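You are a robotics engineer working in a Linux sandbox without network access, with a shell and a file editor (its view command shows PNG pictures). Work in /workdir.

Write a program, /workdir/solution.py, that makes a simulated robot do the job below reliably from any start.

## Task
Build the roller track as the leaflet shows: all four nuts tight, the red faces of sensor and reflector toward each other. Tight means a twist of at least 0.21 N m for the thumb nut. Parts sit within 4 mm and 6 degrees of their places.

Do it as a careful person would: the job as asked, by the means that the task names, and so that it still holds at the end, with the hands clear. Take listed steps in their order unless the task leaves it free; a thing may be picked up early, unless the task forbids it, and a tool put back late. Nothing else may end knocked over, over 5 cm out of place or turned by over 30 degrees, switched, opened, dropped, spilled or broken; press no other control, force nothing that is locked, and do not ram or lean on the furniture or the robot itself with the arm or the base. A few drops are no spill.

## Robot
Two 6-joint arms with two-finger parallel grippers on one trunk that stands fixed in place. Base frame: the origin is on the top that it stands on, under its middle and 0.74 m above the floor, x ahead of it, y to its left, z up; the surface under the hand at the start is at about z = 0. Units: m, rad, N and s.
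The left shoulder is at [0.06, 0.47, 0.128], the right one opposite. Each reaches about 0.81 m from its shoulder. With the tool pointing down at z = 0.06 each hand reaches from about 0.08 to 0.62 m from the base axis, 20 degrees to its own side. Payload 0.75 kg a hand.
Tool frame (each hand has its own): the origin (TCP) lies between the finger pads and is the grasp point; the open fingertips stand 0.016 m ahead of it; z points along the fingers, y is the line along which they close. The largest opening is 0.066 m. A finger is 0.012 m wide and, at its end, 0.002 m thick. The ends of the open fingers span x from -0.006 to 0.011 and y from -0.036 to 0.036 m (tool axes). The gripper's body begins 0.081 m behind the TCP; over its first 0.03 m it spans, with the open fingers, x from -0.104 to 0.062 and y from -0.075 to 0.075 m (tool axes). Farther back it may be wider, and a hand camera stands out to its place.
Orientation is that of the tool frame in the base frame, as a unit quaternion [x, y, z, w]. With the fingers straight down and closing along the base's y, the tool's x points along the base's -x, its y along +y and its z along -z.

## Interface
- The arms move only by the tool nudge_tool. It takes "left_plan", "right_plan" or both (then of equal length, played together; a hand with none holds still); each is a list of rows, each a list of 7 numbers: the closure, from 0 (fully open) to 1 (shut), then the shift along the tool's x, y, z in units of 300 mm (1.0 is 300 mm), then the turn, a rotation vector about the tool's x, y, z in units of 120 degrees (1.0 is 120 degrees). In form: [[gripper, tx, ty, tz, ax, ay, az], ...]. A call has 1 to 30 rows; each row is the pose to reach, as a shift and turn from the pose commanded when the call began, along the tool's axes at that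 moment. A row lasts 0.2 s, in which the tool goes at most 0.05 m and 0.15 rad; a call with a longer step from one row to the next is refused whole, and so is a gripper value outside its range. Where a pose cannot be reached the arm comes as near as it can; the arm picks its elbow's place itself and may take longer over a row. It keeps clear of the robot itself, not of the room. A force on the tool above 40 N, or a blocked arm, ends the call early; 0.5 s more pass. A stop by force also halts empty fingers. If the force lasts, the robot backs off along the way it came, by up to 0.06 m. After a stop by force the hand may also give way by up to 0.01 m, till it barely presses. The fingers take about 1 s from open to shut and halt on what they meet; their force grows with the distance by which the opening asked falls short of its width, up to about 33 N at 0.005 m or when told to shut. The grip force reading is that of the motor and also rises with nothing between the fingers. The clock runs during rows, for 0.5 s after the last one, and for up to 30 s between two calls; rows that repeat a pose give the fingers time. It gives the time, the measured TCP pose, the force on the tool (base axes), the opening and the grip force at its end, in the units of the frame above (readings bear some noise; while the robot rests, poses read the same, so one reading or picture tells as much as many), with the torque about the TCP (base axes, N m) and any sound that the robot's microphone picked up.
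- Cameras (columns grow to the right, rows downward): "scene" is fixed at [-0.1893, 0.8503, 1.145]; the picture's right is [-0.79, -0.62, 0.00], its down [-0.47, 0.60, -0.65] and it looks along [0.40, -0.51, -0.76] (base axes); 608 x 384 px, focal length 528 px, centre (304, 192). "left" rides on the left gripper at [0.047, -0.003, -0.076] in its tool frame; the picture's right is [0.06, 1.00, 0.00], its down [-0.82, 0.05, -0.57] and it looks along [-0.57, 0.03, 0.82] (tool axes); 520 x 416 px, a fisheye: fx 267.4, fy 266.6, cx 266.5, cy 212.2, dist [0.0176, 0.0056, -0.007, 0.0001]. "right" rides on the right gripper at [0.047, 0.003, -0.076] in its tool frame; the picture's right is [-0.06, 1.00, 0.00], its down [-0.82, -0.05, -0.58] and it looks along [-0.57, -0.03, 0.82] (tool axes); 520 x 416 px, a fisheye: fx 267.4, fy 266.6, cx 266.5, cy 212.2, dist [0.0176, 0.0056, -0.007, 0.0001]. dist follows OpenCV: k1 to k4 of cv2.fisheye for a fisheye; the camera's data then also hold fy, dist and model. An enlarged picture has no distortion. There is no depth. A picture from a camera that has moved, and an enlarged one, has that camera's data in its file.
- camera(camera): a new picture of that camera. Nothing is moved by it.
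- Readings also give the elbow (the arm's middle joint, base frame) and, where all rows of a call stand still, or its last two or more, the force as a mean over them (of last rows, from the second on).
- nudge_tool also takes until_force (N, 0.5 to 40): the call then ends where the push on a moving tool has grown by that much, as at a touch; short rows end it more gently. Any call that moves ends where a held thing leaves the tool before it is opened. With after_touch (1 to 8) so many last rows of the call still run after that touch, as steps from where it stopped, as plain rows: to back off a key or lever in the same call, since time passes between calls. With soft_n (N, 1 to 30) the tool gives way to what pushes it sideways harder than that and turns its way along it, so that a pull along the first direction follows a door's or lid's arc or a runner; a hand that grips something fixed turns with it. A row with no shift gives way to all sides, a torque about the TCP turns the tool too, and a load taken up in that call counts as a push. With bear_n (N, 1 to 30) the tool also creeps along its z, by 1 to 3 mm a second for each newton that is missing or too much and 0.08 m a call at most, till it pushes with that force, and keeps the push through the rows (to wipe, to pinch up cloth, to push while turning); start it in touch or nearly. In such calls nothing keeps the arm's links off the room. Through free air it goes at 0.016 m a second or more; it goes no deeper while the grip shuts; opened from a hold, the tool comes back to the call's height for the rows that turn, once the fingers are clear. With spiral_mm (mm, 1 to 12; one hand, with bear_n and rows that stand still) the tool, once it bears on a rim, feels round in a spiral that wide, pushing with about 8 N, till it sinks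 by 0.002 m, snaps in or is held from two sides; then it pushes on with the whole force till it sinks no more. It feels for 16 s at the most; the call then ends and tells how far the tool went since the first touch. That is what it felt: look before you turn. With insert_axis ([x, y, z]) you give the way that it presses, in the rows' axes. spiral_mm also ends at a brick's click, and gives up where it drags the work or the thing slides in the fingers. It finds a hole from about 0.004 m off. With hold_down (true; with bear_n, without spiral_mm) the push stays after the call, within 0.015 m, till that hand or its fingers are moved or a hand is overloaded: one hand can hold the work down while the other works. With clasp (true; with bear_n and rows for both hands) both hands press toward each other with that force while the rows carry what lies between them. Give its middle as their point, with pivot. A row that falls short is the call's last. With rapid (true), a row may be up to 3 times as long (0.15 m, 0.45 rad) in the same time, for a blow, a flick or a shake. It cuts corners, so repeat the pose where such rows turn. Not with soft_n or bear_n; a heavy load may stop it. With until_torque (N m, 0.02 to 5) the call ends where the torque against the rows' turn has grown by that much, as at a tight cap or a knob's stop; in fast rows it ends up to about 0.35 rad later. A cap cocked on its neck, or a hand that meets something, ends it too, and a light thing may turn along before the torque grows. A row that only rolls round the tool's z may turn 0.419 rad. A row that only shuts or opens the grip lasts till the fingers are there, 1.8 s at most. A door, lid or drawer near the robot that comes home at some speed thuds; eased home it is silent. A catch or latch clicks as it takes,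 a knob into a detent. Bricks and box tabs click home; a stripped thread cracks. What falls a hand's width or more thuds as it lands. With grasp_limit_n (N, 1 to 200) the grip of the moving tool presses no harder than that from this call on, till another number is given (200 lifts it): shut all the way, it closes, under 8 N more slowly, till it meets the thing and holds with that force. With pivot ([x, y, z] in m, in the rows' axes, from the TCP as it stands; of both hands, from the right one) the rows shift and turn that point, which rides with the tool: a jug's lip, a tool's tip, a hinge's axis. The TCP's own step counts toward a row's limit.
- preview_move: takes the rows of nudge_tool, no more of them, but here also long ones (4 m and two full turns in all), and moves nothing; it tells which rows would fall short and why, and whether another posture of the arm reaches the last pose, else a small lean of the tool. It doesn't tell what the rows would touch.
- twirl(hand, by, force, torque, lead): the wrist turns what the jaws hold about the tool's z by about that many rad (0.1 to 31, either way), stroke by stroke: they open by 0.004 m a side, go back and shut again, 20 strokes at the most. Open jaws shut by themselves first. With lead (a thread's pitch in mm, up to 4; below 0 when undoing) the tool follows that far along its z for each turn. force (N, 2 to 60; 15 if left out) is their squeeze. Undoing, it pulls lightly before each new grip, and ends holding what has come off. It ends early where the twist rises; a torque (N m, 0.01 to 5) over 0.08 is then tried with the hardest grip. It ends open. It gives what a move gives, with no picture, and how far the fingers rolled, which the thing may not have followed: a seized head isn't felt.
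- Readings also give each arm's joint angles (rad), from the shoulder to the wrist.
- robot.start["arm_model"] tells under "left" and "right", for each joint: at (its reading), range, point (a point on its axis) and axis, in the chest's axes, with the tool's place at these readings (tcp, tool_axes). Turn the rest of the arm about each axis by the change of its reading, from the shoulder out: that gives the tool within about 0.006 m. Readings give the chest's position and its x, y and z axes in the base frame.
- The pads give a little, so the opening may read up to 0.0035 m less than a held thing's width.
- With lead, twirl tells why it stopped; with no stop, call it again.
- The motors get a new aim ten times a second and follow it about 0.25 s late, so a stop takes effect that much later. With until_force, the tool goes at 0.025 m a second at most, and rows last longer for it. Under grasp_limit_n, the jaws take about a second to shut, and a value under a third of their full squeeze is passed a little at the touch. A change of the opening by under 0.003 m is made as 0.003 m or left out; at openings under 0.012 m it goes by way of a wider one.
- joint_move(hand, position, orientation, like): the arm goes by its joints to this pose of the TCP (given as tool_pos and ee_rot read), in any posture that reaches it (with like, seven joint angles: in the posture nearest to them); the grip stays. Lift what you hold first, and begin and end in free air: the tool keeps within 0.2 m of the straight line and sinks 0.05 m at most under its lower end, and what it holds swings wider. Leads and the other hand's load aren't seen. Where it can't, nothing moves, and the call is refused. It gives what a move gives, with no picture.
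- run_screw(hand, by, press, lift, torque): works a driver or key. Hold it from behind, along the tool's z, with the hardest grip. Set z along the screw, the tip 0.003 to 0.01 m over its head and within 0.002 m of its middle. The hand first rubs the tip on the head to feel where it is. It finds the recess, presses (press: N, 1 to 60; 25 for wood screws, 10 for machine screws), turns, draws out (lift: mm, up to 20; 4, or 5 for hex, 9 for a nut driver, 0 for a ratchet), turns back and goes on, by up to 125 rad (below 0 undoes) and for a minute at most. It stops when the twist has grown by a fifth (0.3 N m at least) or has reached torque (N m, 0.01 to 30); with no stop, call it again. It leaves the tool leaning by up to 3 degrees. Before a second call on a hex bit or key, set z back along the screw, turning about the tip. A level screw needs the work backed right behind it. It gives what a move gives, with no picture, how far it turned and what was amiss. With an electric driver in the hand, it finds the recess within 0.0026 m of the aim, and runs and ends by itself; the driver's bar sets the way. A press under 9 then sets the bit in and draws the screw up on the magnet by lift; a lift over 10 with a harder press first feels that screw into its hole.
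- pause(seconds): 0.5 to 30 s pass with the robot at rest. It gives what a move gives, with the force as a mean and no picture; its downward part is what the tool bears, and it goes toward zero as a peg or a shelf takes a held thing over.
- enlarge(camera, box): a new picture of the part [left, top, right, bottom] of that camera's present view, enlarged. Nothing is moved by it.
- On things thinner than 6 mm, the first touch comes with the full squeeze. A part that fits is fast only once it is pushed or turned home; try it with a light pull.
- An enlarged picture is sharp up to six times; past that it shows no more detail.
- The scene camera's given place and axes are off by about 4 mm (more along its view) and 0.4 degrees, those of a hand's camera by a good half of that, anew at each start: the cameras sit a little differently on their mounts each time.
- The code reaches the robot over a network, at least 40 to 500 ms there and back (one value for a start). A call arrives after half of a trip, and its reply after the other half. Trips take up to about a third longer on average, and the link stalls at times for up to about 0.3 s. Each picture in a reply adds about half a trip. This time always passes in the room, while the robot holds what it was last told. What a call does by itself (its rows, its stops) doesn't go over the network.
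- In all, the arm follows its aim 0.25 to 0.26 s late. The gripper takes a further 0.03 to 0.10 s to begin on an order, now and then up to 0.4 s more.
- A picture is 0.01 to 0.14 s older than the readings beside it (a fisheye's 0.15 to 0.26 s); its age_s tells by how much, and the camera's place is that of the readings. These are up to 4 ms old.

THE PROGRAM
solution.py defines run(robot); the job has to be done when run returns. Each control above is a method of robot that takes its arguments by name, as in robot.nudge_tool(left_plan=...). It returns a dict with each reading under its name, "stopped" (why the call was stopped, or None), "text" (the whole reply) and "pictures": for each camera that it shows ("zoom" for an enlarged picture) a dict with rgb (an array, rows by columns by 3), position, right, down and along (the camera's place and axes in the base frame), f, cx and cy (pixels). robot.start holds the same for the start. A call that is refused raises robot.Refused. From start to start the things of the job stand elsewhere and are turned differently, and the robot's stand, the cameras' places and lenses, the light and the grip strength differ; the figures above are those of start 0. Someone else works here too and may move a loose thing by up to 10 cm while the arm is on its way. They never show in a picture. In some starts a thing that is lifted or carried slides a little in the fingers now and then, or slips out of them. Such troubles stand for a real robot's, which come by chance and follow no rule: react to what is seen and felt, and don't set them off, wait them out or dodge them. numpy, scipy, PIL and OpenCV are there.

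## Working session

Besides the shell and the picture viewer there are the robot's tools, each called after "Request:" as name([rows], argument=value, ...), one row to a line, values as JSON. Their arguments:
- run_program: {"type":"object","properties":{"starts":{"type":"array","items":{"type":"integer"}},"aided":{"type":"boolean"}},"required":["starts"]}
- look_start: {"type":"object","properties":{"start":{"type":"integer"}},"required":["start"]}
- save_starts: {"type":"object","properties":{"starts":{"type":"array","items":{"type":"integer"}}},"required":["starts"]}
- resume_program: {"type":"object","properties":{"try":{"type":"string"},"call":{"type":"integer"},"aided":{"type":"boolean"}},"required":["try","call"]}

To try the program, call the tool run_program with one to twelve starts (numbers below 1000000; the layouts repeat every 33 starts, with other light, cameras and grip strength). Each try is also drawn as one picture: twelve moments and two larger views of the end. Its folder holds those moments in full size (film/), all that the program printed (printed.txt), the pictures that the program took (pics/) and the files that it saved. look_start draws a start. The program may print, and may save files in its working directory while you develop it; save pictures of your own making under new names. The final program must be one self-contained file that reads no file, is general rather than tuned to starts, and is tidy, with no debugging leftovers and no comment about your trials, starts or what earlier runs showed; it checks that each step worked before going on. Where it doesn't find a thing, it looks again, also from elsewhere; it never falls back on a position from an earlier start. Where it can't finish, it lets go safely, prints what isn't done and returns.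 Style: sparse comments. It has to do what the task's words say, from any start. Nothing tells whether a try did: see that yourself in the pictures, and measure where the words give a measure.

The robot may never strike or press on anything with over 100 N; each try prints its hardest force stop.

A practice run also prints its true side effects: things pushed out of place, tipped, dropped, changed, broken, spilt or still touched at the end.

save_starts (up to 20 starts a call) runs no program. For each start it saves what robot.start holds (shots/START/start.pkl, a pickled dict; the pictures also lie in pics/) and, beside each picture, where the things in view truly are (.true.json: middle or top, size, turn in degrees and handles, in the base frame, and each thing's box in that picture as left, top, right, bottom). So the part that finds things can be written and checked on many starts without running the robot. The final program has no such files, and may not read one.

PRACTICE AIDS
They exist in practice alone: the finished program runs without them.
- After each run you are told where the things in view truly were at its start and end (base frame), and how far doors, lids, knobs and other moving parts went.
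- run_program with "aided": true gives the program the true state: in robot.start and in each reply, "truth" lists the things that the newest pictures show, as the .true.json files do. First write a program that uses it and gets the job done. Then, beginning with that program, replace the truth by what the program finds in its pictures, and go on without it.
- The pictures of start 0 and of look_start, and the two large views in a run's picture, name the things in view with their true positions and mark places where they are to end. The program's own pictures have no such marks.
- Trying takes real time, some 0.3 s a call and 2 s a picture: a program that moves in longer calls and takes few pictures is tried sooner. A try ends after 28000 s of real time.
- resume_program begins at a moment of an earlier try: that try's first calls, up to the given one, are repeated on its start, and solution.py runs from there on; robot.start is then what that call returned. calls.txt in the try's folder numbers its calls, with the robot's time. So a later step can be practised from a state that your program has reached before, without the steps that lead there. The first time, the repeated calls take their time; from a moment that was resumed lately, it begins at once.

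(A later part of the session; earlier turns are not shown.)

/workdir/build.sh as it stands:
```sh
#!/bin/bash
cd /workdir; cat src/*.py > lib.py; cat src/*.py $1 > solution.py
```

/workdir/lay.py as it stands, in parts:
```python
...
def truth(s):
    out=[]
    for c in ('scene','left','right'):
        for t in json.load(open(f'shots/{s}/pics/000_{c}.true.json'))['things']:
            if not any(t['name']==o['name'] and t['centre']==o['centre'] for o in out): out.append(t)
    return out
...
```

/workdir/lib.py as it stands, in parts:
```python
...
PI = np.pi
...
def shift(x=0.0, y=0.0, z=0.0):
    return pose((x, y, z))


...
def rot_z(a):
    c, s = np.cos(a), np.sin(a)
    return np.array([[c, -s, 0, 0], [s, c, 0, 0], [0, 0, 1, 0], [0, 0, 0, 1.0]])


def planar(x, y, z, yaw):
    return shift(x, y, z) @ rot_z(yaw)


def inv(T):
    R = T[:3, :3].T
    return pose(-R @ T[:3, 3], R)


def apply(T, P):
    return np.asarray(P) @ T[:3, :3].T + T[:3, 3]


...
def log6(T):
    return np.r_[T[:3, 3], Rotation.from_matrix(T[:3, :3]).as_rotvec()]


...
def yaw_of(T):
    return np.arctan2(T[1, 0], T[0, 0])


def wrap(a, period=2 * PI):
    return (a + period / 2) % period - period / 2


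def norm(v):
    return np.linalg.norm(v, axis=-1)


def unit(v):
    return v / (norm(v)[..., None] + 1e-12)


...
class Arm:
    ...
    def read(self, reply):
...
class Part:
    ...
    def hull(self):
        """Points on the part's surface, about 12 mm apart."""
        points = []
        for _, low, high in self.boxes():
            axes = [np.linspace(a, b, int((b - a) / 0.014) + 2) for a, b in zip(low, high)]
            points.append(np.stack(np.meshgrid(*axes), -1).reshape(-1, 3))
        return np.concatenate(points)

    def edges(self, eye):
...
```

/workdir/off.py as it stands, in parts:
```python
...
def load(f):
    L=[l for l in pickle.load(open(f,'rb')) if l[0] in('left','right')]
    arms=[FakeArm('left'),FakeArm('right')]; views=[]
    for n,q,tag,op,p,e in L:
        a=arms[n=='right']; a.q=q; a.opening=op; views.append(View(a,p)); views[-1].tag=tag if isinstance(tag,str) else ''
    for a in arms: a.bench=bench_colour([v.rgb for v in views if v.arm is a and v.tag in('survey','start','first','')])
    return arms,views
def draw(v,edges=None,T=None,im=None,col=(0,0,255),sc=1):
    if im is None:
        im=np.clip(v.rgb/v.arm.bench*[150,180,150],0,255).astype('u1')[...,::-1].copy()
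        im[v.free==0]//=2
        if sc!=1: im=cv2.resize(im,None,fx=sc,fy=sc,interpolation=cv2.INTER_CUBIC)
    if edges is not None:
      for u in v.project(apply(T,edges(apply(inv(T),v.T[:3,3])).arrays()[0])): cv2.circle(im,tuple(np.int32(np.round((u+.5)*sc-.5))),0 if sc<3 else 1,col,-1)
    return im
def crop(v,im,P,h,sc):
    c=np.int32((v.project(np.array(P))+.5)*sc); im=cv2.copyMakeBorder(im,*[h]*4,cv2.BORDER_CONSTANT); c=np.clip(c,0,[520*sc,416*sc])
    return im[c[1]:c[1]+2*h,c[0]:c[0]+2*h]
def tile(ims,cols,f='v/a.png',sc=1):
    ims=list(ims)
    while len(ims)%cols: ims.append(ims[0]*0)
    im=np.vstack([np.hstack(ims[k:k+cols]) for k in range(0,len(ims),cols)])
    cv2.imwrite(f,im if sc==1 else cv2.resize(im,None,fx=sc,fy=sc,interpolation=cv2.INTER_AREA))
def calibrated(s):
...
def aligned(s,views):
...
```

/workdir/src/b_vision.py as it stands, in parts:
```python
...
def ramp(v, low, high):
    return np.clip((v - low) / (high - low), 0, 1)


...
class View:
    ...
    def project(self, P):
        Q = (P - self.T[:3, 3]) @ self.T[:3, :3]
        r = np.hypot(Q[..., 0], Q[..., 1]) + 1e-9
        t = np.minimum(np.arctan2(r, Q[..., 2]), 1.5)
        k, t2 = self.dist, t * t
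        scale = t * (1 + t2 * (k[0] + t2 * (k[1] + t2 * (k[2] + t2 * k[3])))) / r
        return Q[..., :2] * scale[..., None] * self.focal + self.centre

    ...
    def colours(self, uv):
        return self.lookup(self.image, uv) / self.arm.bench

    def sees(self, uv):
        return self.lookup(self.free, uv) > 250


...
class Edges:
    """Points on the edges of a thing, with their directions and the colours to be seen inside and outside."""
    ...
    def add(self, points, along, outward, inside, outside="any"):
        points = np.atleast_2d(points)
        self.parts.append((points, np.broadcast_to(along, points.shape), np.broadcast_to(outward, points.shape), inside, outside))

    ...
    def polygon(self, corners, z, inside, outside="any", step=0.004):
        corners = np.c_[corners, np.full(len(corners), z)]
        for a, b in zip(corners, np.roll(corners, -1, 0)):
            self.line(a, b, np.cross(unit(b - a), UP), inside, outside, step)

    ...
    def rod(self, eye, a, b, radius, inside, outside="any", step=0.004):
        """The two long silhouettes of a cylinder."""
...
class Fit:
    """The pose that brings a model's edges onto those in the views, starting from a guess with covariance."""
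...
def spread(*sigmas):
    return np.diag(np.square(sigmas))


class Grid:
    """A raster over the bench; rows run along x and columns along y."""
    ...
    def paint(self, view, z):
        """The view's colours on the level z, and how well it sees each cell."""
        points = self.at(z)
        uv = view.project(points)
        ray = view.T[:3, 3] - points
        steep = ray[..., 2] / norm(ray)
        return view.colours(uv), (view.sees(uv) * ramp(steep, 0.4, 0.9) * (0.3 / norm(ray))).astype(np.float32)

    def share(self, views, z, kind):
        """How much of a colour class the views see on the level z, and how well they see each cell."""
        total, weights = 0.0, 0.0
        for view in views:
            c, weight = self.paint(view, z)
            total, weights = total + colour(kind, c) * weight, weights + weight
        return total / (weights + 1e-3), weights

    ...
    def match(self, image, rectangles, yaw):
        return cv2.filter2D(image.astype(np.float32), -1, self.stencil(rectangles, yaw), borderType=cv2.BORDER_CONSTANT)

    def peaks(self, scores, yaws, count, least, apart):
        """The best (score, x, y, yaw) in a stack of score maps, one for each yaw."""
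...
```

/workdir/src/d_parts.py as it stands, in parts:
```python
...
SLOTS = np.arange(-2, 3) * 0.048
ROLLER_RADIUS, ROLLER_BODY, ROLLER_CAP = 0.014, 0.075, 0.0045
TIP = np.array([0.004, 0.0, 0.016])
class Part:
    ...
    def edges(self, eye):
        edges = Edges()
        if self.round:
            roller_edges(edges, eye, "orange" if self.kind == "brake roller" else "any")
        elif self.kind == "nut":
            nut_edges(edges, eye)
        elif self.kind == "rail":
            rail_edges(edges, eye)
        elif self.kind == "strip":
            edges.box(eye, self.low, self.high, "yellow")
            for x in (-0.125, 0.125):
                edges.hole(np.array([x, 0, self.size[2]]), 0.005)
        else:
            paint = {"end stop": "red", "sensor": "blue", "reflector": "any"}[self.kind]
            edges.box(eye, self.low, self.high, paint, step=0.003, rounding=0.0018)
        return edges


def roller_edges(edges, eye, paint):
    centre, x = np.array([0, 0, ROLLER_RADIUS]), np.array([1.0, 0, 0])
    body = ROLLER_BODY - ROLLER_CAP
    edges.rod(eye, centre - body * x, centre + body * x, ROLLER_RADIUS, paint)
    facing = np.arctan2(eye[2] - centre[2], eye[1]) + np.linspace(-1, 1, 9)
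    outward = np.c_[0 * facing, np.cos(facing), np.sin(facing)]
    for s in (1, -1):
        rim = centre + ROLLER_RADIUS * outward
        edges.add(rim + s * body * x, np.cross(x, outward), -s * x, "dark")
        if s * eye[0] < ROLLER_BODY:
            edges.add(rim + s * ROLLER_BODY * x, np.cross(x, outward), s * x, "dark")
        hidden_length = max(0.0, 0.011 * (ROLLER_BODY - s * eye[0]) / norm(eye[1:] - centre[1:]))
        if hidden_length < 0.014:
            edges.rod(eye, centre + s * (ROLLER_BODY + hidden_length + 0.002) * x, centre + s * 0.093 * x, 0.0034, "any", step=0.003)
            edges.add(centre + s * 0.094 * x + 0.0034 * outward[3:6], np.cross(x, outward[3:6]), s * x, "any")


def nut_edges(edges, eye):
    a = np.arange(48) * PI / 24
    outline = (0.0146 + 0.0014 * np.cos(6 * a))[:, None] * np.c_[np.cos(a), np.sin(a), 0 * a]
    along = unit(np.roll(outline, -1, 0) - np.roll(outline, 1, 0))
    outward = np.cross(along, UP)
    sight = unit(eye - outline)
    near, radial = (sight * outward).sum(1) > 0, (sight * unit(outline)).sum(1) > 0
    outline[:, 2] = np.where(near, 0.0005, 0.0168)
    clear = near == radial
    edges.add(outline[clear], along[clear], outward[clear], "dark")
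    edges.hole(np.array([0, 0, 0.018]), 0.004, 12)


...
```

```bash
cd /workdir; cat > t18.py <<'E'
from off import *
ims=[]
for s in (12,3,8):
    arms,views,C=calibrated(s); aligned(s,views); x=np.load(f'v/align{s}.npy')
    c=[t for t in truth(s) if t['name']=='roller cradle']
    if not c: print('no cradle',s); continue
    c=c[0]; print(c['centre'],c['size'],c['yaw'])
    T=planar(x[0],x[1],0,x[2])@planar(*c['centre'][:2],0,np.radians(c['yaw']))
    vs=sorted(views,key=lambda v:norm(v.T[:2,3]+[.05,0]-T[:2,3]))[:2]
    for v in vs:
        im=np.clip((v.rgb/v.arm.bench)**.6*[150,170,150]*1.3,0,255).astype('u1')[...,::-1].copy(); im=cv2.resize(im,None,fx=2,fy=2,interpolation=cv2.INTER_CUBIC)
        e=Edges(); 
        for z in (0,): e.polygon(np.array([(-1,-1),(1,-1),(1,1),(-1,1)])*np.array(c['size'][:2])/2,z,'any',step=.01)
        draw(v,lambda eye:e,T,im,sc=2)
        ims.append(crop(v,im,T[:3,3],230,2))
tile(ims,3)
import collections
Z=collections.defaultdict(list)
for s in range(32):
    for t in truth(s): Z[t['name']].append(t['centre'][2])
for k,z in Z.items(): print(k,len(z),collections.Counter(z).most_common())
print([ (s,t['centre'][:2],t['yaw']) for s in range(32) for t in truth(s) if t['name']=='roller cradle'])
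E
python t18.py
```

```text
[0.344, -0.361, 0.014] [0.23, 0.19, 0.027] -90.0
no cradle 3
no cradle 8
slotted rail 64 [(0.02, 64)]
guide strip 64 [(0.008, 64)]
plain roller 128 [(0.024, 64), (0.026, 29), (0.014, 26), (0.02, 4), (0.018, 2), (0.025, 1), (0.017, 1), (0.015, 1)]
brake roller 32 [(0.024, 17), (0.014, 9), (0.026, 5), (0.02, 1)]
light sensor 32 [(0.038, 32)]
reflector 32 [(0.038, 32)]
end stop 32 [(0.031, 32)]
thumb nut 123 [(0.009, 123)]
roller cradle 3 [(0.014, 3)]
leaflet 2 [(0.133, 2)]
[(0, [0.266, -0.302], -96.0), (6, [0.302, -0.404], -93.0), (12, [0.344, -0.361], -90.0)]
```

View /workdir/v/a.png

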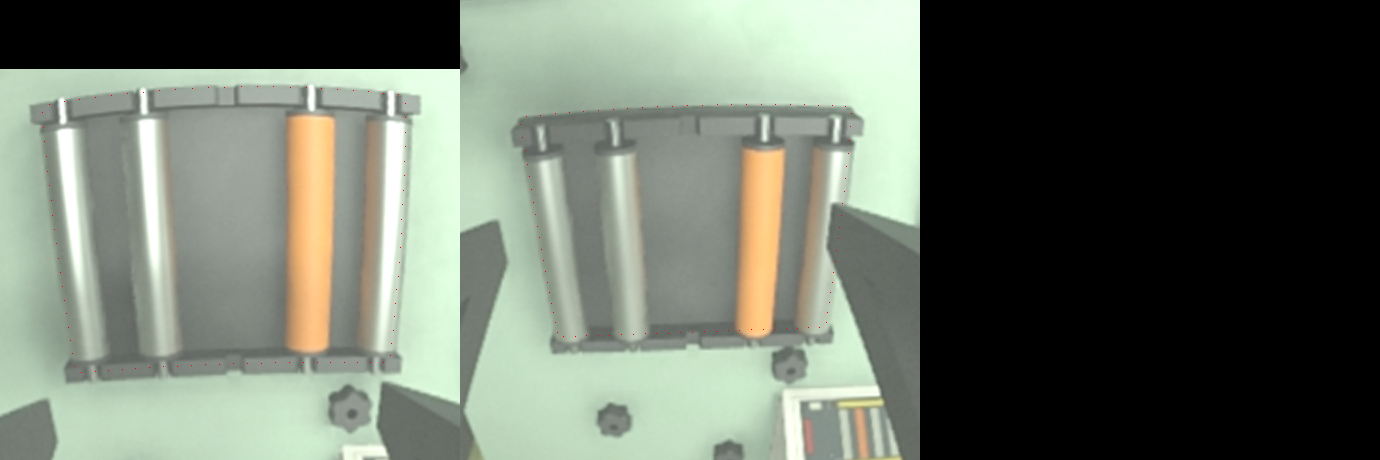

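```bash
cd /workdir; cat > src/e_find.py <<'E'
# ------------------------------------------------------------ finding parts

# Colour class, the levels on which it shows, and the half length and half width of the coloured patch.
LOOKS = {"strip": ("yellow", (0.016,), 0.14, 0.009), "rail": ("white", (0.04,), 0.14, 0.009),
         "brake roller": ("orange", (0.02,), 0.07, 0.014), "roller": ("steel", (0.027, 0.037), 0.07, 0.007),
         "end stop": ("red", (0.062,), 0.05, 0.01), "sensor": ("blue", (0.075,), 0.017, 0.011),
         "reflector": ("white", (0.075,), 0.017, 0.011), "nut": ("black", (0.014,), 0.013, 0.013)}
COUNTS = {"strip": 2, "rail": 2, "brake roller": 1, "roller": 4, "end stop": 1, "sensor": 1, "reflector": 1, "nut": 4}


def patch(length, width, gap=0.003, rim=0.006):
    a, b = length + gap, width + gap
    return [(-length, length, -0.8 * width, 0.8 * width, 1.0), (-length, length, b, b + rim, -0.25), (-length, length, -b - rim, -b, -0.25),
            (a, a + rim, -width, width, -0.2), (-a - rim, -a, -width, width, -0.2)]


def best_views(views, part, count):
    """The views that show a part best: near, whole and from above."""
    points = apply(part.T, part.hull()[::3])
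    def merit(view):
        ray = view.T[:3, 3] - part.middle
        return view.sees(view.project(points)).mean() ** 2 * ramp(ray[2] / norm(ray), 0.2, 0.8) / (norm(ray) + 0.1)
    merits = [merit(view) for view in views]
    return [views[i] for i in np.argsort(merits)[::-1][:count] if merits[i] > 0.25 * max(merits) > 0]


def resting(part, distance, angle):
    """The covariance of a part that lies on something, with its place known to about distance and angle."""
    if part.round:
        return spread(distance, distance, 0.005, 1e-4, 0.05, angle)
    return spread(distance, distance, 0.0005, 0.002, 0.002, angle)


def candidates(kind, views, grid, count, mask=1.0, boxes=()):
    """Possible parts of a kind, best first, each with a belief from its colour and its edges."""
    paint, levels, length, width = LOOKS[kind]
    yaws = [0.0] if kind == "nut" else np.arange(0, PI, min(0.2, 0.007 / length))
    shares = [grid.share(views, z, paint)[0] * mask for z in levels]
    scores = [np.max([grid.match(share, patch(length, width), yaw) for share in shares], axis=0) for yaw in yaws]
    found = []
    for score, x, y, yaw in grid.peaks(scores, yaws, count, 0.12, (1.2 * length, 0.018)):
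        part = Part(kind, planar(x, y, 0.005 if "roller" in kind else 0, yaw))
        near = best_views(views, part, 4)
        if near:
            starts = [part.T @ rot_z(a) for a in ((0, 0.35, 0.7) if kind == "nut" else (0,))]
            prior = resting(part, 0.004, min(0.2, 0.004 / length))
            fit = max((Fit(near, part.edges, T, prior, (7, 4, 2.5), boxes) for T in starts), key=lambda f: f.score)
            part.T, part.belief = fit.T, np.sqrt(score * fit.score)
            part.why = score, fit.score
            found.append(part)
    return sorted(found, key=lambda p: -p.belief)


E
cat > t19.py <<'E'
from off import *
import sys
np.set_printoptions(precision=2)
for s in map(int,sys.argv[1:]):
    arms,views,C=calibrated(s); P=aligned(s,views); g=Grid((0.03,C.x[1]-.62),(.68,C.x[1]+.62),.003)
    t=time.time(); print('start',s)
    for kind,n in COUNTS.items():
        F=candidates(kind,views,g,n+4); o=[]
        for f in F[:n+2]:
            d=[(norm(p.middle-f.middle),p) for p in P if p.kind==kind]; e,p=min(d,key=lambda x:x[0])
            a=np.degrees(wrap(yaw_of(p.T)-yaw_of(f.T),PI/3 if kind=='nut' else PI))
            o.append(('%.2f/%.2f'%f.why)+('[%.1f %.0f°]'%(e*1e3,a) if e<.03 else ' X(%.2f,%.2f)'%(f.T[0,3],f.T[1,3]-C.x[1])))
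        print('  ',kind[:6].ljust(6),'  '.join(o))
    print('  t',round(time.time()-t,1))
E
./build.sh; python t19.py 3 12
```

```text
start 3
   strip  0.95/0.93[2.6 -0°]  0.95/0.81[2.6 0°]  0.32/0.21[23.8 13°]  0.24/0.12 X(0.43,0.33)
   rail   0.45/0.81[0.7 -0°]  0.50/0.66[2.1 -0°]  0.37/0.24 X(0.34,-0.29)  0.43/0.15 X(0.67,0.04)
   brake  0.84/0.67[1.7 1°]  0.24/0.21 X(0.55,-0.55)  0.26/0.08[25.7 -27°]
   roller 0.47/0.54[2.9 0°]  0.68/0.32[8.7 -0°]  0.72/0.28[6.5 -2°]  0.56/0.31[9.8 -1°]  0.49/0.26 X(0.45,0.25)  0.49/0.05 X(0.14,0.61)
   end st 0.72/0.94[3.1 -0°]  0.52/0.28[19.1 -23°]  0.30/0.15 X(0.56,0.44)
   sensor 0.75/0.69[1.5 -1°]  0.81/0.16 X(0.37,0.60)  0.63/0.20 X(0.27,0.61)
   reflec 0.63/0.39 X(0.09,0.60)  0.63/0.03 X(0.10,0.10)  0.71/0.00 X(0.08,0.28)
   nut    0.85/0.98[0.8 -1°]  0.84/0.99[1.2 0°]  0.84/0.97[0.6 -1°]  0.79/0.98[0.9 0°]  0.54/0.37 X(0.27,-0.60)  0.61/0.23 X(0.07,0.43)
  t 14.8
start 12
   strip  0.87/0.93[0.5 0°]  0.88/0.87[0.4 -0°]  0.35/0.18[21.8 -16°]  0.27/0.15 X(0.41,0.32)
   rail   0.80/0.73[0.6 0°]  0.80/0.71[1.0 0°]  0.42/0.20 X(0.61,-0.08)  0.44/0.19 X(0.58,-0.01)
   brake  0.77/0.69[2.3 -0°]  0.24/0.26 X(0.43,-0.36)  0.26/0.18[19.5 -23°]
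   roller 0.69/0.51[15.8 -0°]  0.69/0.48[13.7 -0°]  0.61/0.50[3.9 1°]  0.68/0.43[13.3 -1°]  0.67/0.37 X(0.36,0.26)  0.58/0.26 X(0.50,0.26)
   end st 0.78/0.99[0.7 -0°]  0.37/0.23[22.4 35°]  0.45/0.16 X(0.39,0.54)
   sensor 0.66/0.93[1.1 2°]  0.71/0.28 X(0.30,0.60)  0.77/0.18 X(0.38,0.60)
   reflec 0.88/0.78[0.9 -0°]  0.55/0.35 X(0.67,-0.21)  0.47/0.19 X(0.67,-0.12)
   nut    0.90/0.97 X(0.53,-0.49)  0.87/0.97[0.3 0°]  0.87/0.97[0.3 -2°]  0.88/0.95 X(0.59,-0.38)  0.64/0.23 X(0.11,0.51)  0.60/0.23 X(0.08,-0.60)
  t 15.1
```

```bash
cd /workdir; cat > t20.py <<'E'
from off import *
np.set_printoptions(precision=1)
ims=[]
for s in (12,3):
    arms,views,C=calibrated(s); P=aligned(s,views)
    R=[p for p in P if p.kind=='roller']
    for p in (R[0],R[2]):
        vs=best_views(views,p,4)
        f=Fit(vs,p.edges,p.T,resting(p,.004,.05))
        print(s,p.middle*1e3,log6(inv(p.T)@f.T)*1e3,round(f.score,2))
        for v in vs[:3]:
            im=np.clip((v.rgb/v.arm.bench)**.7*[150,170,150]*1.1,0,255).astype('u1')[...,::-1].copy(); im=cv2.resize(im,None,fx=2,fy=2,interpolation=cv2.INTER_CUBIC)
            draw(v,p.edges,p.T,im,sc=2,col=(0,0,255)); 
            ims.append(crop(v,im,p.middle,190,2))
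tile(ims,4)
E
python t20.py
```

```text
12 [ 342.4 -413.8   24. ] [ -1.6  -0.2  -0.6  -0.  -25.2   9.6] 0.43
12 [ 344.9 -269.8   24. ] [  0.9   0.5   1.7  -0.  -18.9   6.9] 0.74
3 [ 356.5 -340.7   20. ] [-0.1 -1.8 -5.   0.  -1.6 -1.7] 0.42
3 [ 344.  -153.7   26. ] [ -0.8   1.5   1.1   0.  -44.6   5.3] 0.57
```

View /workdir/v/a.png

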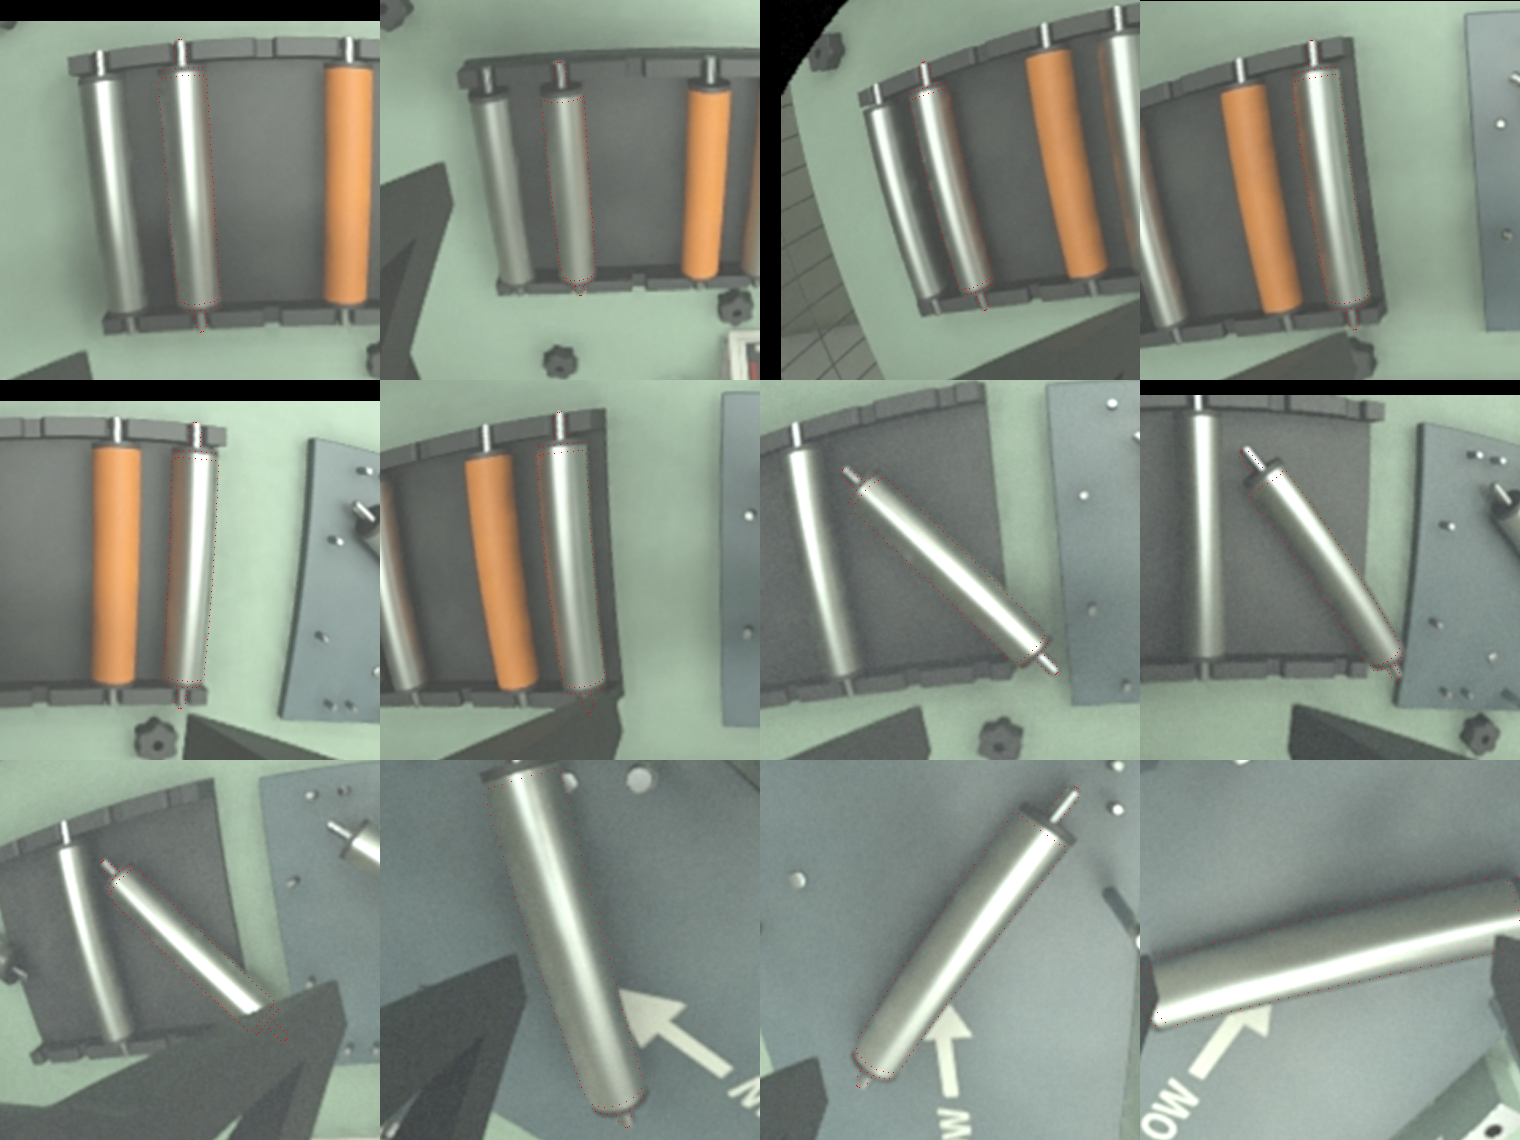

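```bash
cd /workdir; python - <<'E'
import re
f='src/d_parts.py'; s=open(f).read()
s=s.replace('''roller_edges(edges, eye, "orange" if self.kind == "brake roller" else "any")''','''roller_edges(edges, eye, "orange" if self.kind == "brake roller" else "dark")''')
s=s.replace('''edges.rod(eye, centre - body * x, centre + body * x, ROLLER_RADIUS, paint)''','''edges.rod(eye, centre - body * x, centre + body * x, ROLLER_RADIUS, paint, step=0.01 if paint == "dark" else 0.005)''')
open(f,'w').write(s)
f='src/e_find.py'; s=open(f).read()
s=s.replace('''            starts = [part.T @ rot_z(a) for a in ((0, 0.35, 0.7) if kind == "nut" else (0,))]
''','''            starts = [part.T]
            if kind == "nut":
                starts += [part.T @ rot_z(a) for a in (-0.35, 0.35)]
            if part.round:
                starts += [part.T @ shift(d) for d in (-0.016, -0.008, 0.008, 0.016)]
''')
open(f,'w').write(s)
f='src/b_vision.py'; s=open(f).read()
s=s.replace('''        return view.colours(uv), (view.sees(uv) * ramp(steep, 0.4, 0.9) * (0.3 / norm(ray))).astype(np.float32)
''','''        c = view.colours(uv)
        unclipped = 0.05 + 0.95 * ramp((c * view.arm.bench).max(-1), 254, 245)
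        return c, (view.sees(uv) * ramp(steep, 0.4, 0.9) * (0.3 / norm(ray)) * unclipped).astype(np.float32)
''')
open(f+'.new','w').write(s)
E
cat > t19.py <<'E'
from off import *
import sys
np.set_printoptions(precision=1)
kinds=sys.argv[1].split(',')
for s in map(int,sys.argv[2:]):
    arms,views,C=calibrated(s); P=aligned(s,views); g=Grid((0.03,C.x[1]-.62),(.68,C.x[1]+.62),.003)
    t=time.time()
    for kind,n in COUNTS.items():
        if kinds!=['all'] and kind not in kinds: continue
        F=candidates(kind,views,g,n+4); o=[]
        for f in F[:n+2]:
            d=[(norm(p.middle-f.middle),p) for p in P if p.kind==kind]; e,p=min(d,key=lambda x:x[0])
            a=np.degrees(wrap(yaw_of(p.T)-yaw_of(f.T),PI/3 if kind=='nut' else PI))
            o.append(('%.2f/%.2f'%f.why)+('[%.0f %.0f %.0f %.0f°]'%(*((f.middle-p.middle)@p.T[:3,:3]*1e3),a) if e<.03 else ' X(%.2f,%.2f)'%(f.T[0,3],f.T[1,3]-C.x[1])))
        print(s,kind[:6].ljust(6),'  '.join(o))
E
./build.sh; rm src/*.new; python t19.py roller 3 12 0 2 8 9
```

```text
3 roller 0.47/0.52[2 3 1 1°]  0.72/0.27[0 5 1 -2°]  0.68/0.25[3 3 -4 1°]  0.56/0.25[6 3 -4 1°]  0.49/0.22 X(0.44,0.25)  0.49/0.09 X(0.15,0.61)
12 roller 0.68/0.45[-2 1 1 -1°]  0.69/0.32[19 6 -11 -1°]  0.61/0.36[-3 -1 -2 1°]  0.69/0.26[19 3 -10 -2°]  0.67/0.25 X(0.36,0.26)  0.62/0.20 X(0.26,0.18)
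0 roller 0.67/0.54[-5 1 1 -0°]  0.53/0.53[3 -2 1 -0°]  0.72/0.27[4 2 -5 3°]  0.73/0.26[3 2 -3 3°]  0.68/0.27 X(0.27,0.20)  0.72/0.22 X(0.28,0.24)
2 roller 0.68/0.43[-3 -0 -0 -1°]  0.66/0.38[-3 -1 -6 -3°]  0.70/0.25[1 -0 0 -1°]  0.70/0.23 X(0.35,0.25)  0.70/0.21 X(0.32,0.21)  0.62/0.19[14 4 -9 4°]
8 roller 0.70/0.38[3 -2 -2 -1°]  0.70/0.24[2 0 -5 -1°]  0.69/0.23 X(0.33,0.21)  0.56/0.28[3 -2 -6 -1°]  0.66/0.22 X(0.30,0.25)  0.63/0.21 X(0.43,0.25)
9 roller 0.66/0.40[-2 -1 -2 -0°]  0.68/0.33[-2 1 0 -0°]  0.62/0.29[-5 -1 -7 -0°]  0.69/0.25[5 2 -8 0°]  0.59/0.27 X(0.08,-0.03)  0.65/0.18 X(0.17,0.09)
```

```bash
cd /workdir; cat > t21.py <<'E'
from off import *
ims=[]
for s in (12,0,8,3):
    arms,views,C=calibrated(s); P=aligned(s,views)
    for p in [p for p in P if p.round][1:5:2]+[p for p in P if p.kind=='brake roller'][:s in(12,0)]:
        for v in best_views(views,p,2)[:1]:
            eye=apply(inv(p.T),v.T[:3,3])-[0,0,.014]; e=unit(eye*[0,1,1]); n=np.cross([1,0,0],e)
            row=[]
            for sg in (-1,1):
                x,w=np.meshgrid(sg*np.arange(.06,.105,.00025),np.arange(-.02,.02,.00025))
                for r in (.014,.0035):
                    h=np.sqrt(np.maximum(r*r-w*w,0))
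                    Q=x[...,None]*[1,0,0]+w[...,None]*n+h[...,None]*e+[0,0,.014]
                    uv=v.project(apply(p.T,Q)).astype('f')
                    im=cv2.remap(np.clip((v.rgb/v.arm.bench)**.7*[150,170,150]*1.1,0,255).astype('u1')[...,::-1].copy(),uv,None,cv2.INTER_CUBIC)
                    for xx in ((.07,.075,.08) if r>.01 else (.094,)): im[::6,int((xx-.06)/.00025)]=(0,0,255)
                    for ww in (-r,r): im[int((ww+.02)/.00025),::6]=(0,0,255)
                    row.append(im)
            cv2.putText(row[0],'%d %.0f %.0f'%(s,eye[0]*1e3,norm(eye[1:])*1e3),(2,12),0,.45,(0,255,255)); ims.append(np.hstack(row))
tile(ims,2)
E
python t21.py
```

```text
(no output)
```

View /workdir/v/a.png

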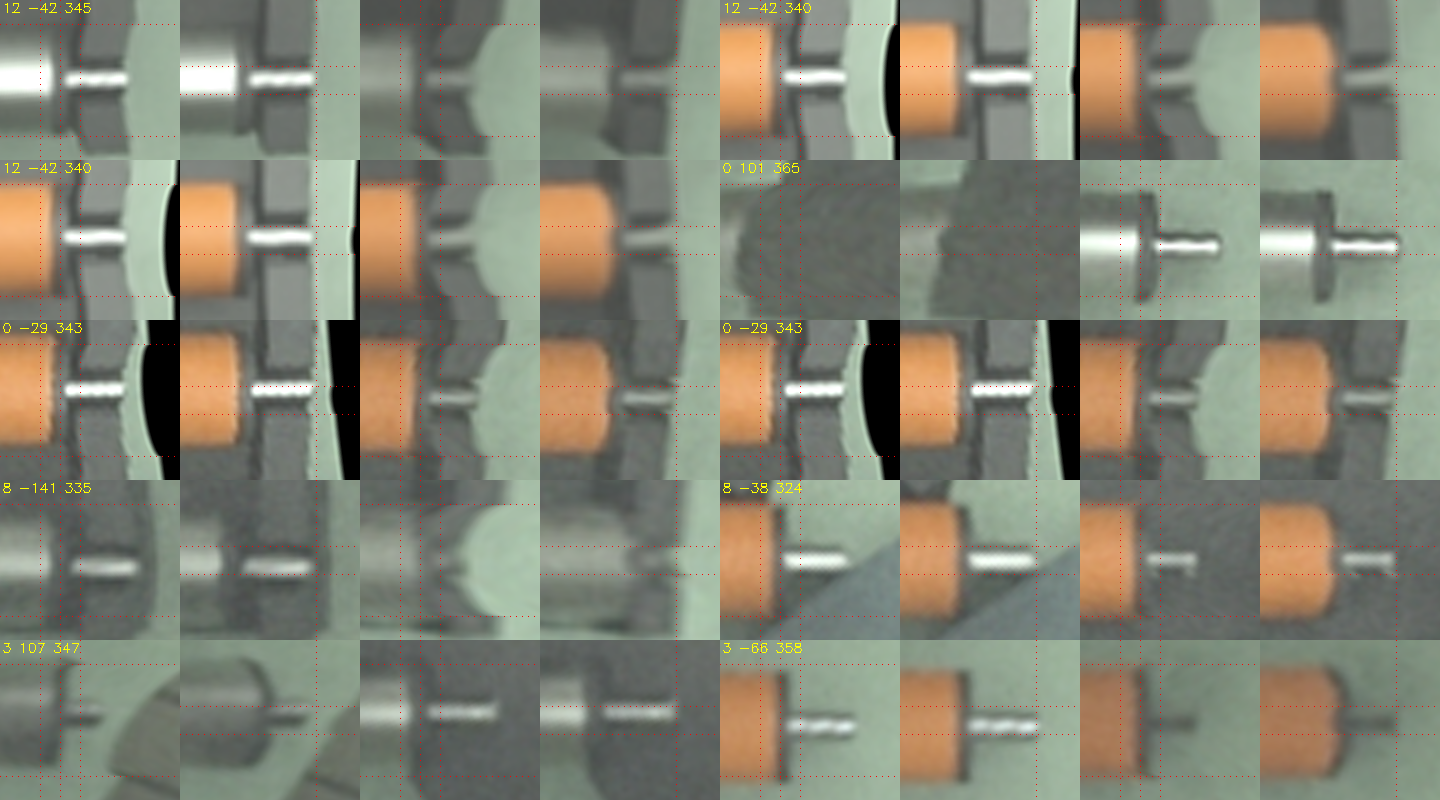

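```bash
cd /workdir; python - <<'E'
f='src/d_parts.py'; s=open(f).read()
a=s.index('def roller_edges'); b=s.index('def nut_edges')
s=s[:a]+'''def roller_edges(edges, eye, paint):
    centre, x = np.array([0, 0, ROLLER_RADIUS]), np.array([1.0, 0, 0])
    body = ROLLER_BODY - ROLLER_CAP
    edges.rod(eye, centre - body * x, centre + body * x, ROLLER_RADIUS, paint, step=0.012 if paint == "dark" else 0.005)
    facing = np.arctan2(eye[2] - centre[2], eye[1]) + np.linspace(-0.6, 0.6, 9)
    outward = np.c_[0 * facing, np.cos(facing), np.sin(facing)]
    for s in (1, -1):
        edges.add(centre + ROLLER_RADIUS * outward + s * body * x, np.cross(x, outward), s * x, "light" if paint == "dark" else paint)
        hidden_length = max(0.0, 0.011 * (ROLLER_BODY - s * eye[0]) / norm(eye[1:] - centre[1:]))
        if hidden_length < 0.011:
            shine = centre + 0.003 * outward[4]
            edges.rod(eye, shine + s * (ROLLER_BODY + hidden_length + 0.002) * x, shine + s * 0.0925 * x, 0.0016, "light", step=0.0025)
            edges.add(centre + s * 0.0937 * x + 0.0034 * outward[3:6], np.cross(x, outward[3:6]), s * x, "light")


'''+s[b:]
s=s.replace('0.014, 0.075, 0.0045','0.014, 0.0765, 0.003')
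open(f,'w').write(s)
E
./build.sh; python t19.py "roller,brake roller" 3 12 0 & python t19.py "roller,brake roller" 2 8 9 > v/o2; wait; cat v/o2
```

```text
3 brake  0.84/0.75[-0 -0 -1 -0°]  0.24/0.19 X(0.55,-0.55)  0.26/0.14[4 -28 4 -27°]
3 roller 0.56/0.61[1 1 -0 -0°]  0.47/0.68[0 2 -1 -0°]  0.72/0.44[-1 3 -2 -1°]  0.68/0.40[-1 3 -4 -0°]  0.49/0.19 X(0.44,0.25)  0.49/0.10 X(0.15,0.61)
12 brake  0.77/0.88[0 -0 -1 0°]  0.24/0.33 X(0.41,-0.36)  0.26/0.16[-4 17 -9 -24°]
12 roller 0.68/0.71[-0 -0 -1 0°]  0.61/0.66[-1 -0 -1 0°]  0.69/0.54[-0 1 -1 -0°]  0.69/0.54[0 -0 -1 0°]  0.67/0.21 X(0.36,0.26)  0.62/0.18 X(0.26,0.18)
0 brake  0.77/0.84[0 1 -2 1°]  0.23/0.33 X(0.21,-0.30)  0.27/0.16[-7 -17 -7 25°]
0 roller 0.67/0.55[-3 -0 -3 0°]  0.73/0.48[-0 1 -2 2°]  0.72/0.44[0 2 -4 2°]  0.53/0.54[0 -1 0 0°]  0.72/0.29 X(0.28,0.24)  0.68/0.21 X(0.26,0.20)
2 brake  0.81/0.82[0 -0 0 -0°]  0.23/0.23 X(0.41,-0.36)  0.24/0.14[-6 -20 -8 25°]
2 roller 0.68/0.68[-0 -1 -1 0°]  0.70/0.54[-0 -1 -1 0°]  0.66/0.42[-0 -1 -3 -2°]  0.70/0.25 X(0.32,0.21)  0.70/0.21 X(0.35,0.25)  0.62/0.20[-1 9 -8 2°]
8 brake  0.79/0.91[0 0 -1 0°]  0.26/0.11[-5 -23 -3 28°]  0.26/0.10[-7 23 -2 -27°]
8 roller 0.70/0.62[1 -2 -1 -0°]  0.70/0.54[1 -0 -0 -0°]  0.56/0.39[0 -2 -4 -1°]  0.69/0.29 X(0.34,0.21)  0.66/0.24 X(0.30,0.26)  0.59/0.18 X(0.48,0.20)
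9 brake  0.77/0.80[0 0 -1 0°]  0.23/0.21 X(0.41,-0.33)  0.28/0.15[-5 18 -7 -23°]
9 roller 0.66/0.64[0 -1 -2 1°]  0.68/0.57[0 0 -1 0°]  0.62/0.59[-0 -0 -2 -0°]  0.69/0.42[1 0 -4 0°]  0.59/0.35 X(0.08,-0.03)  0.72/0.18 X(0.35,0.25)
```

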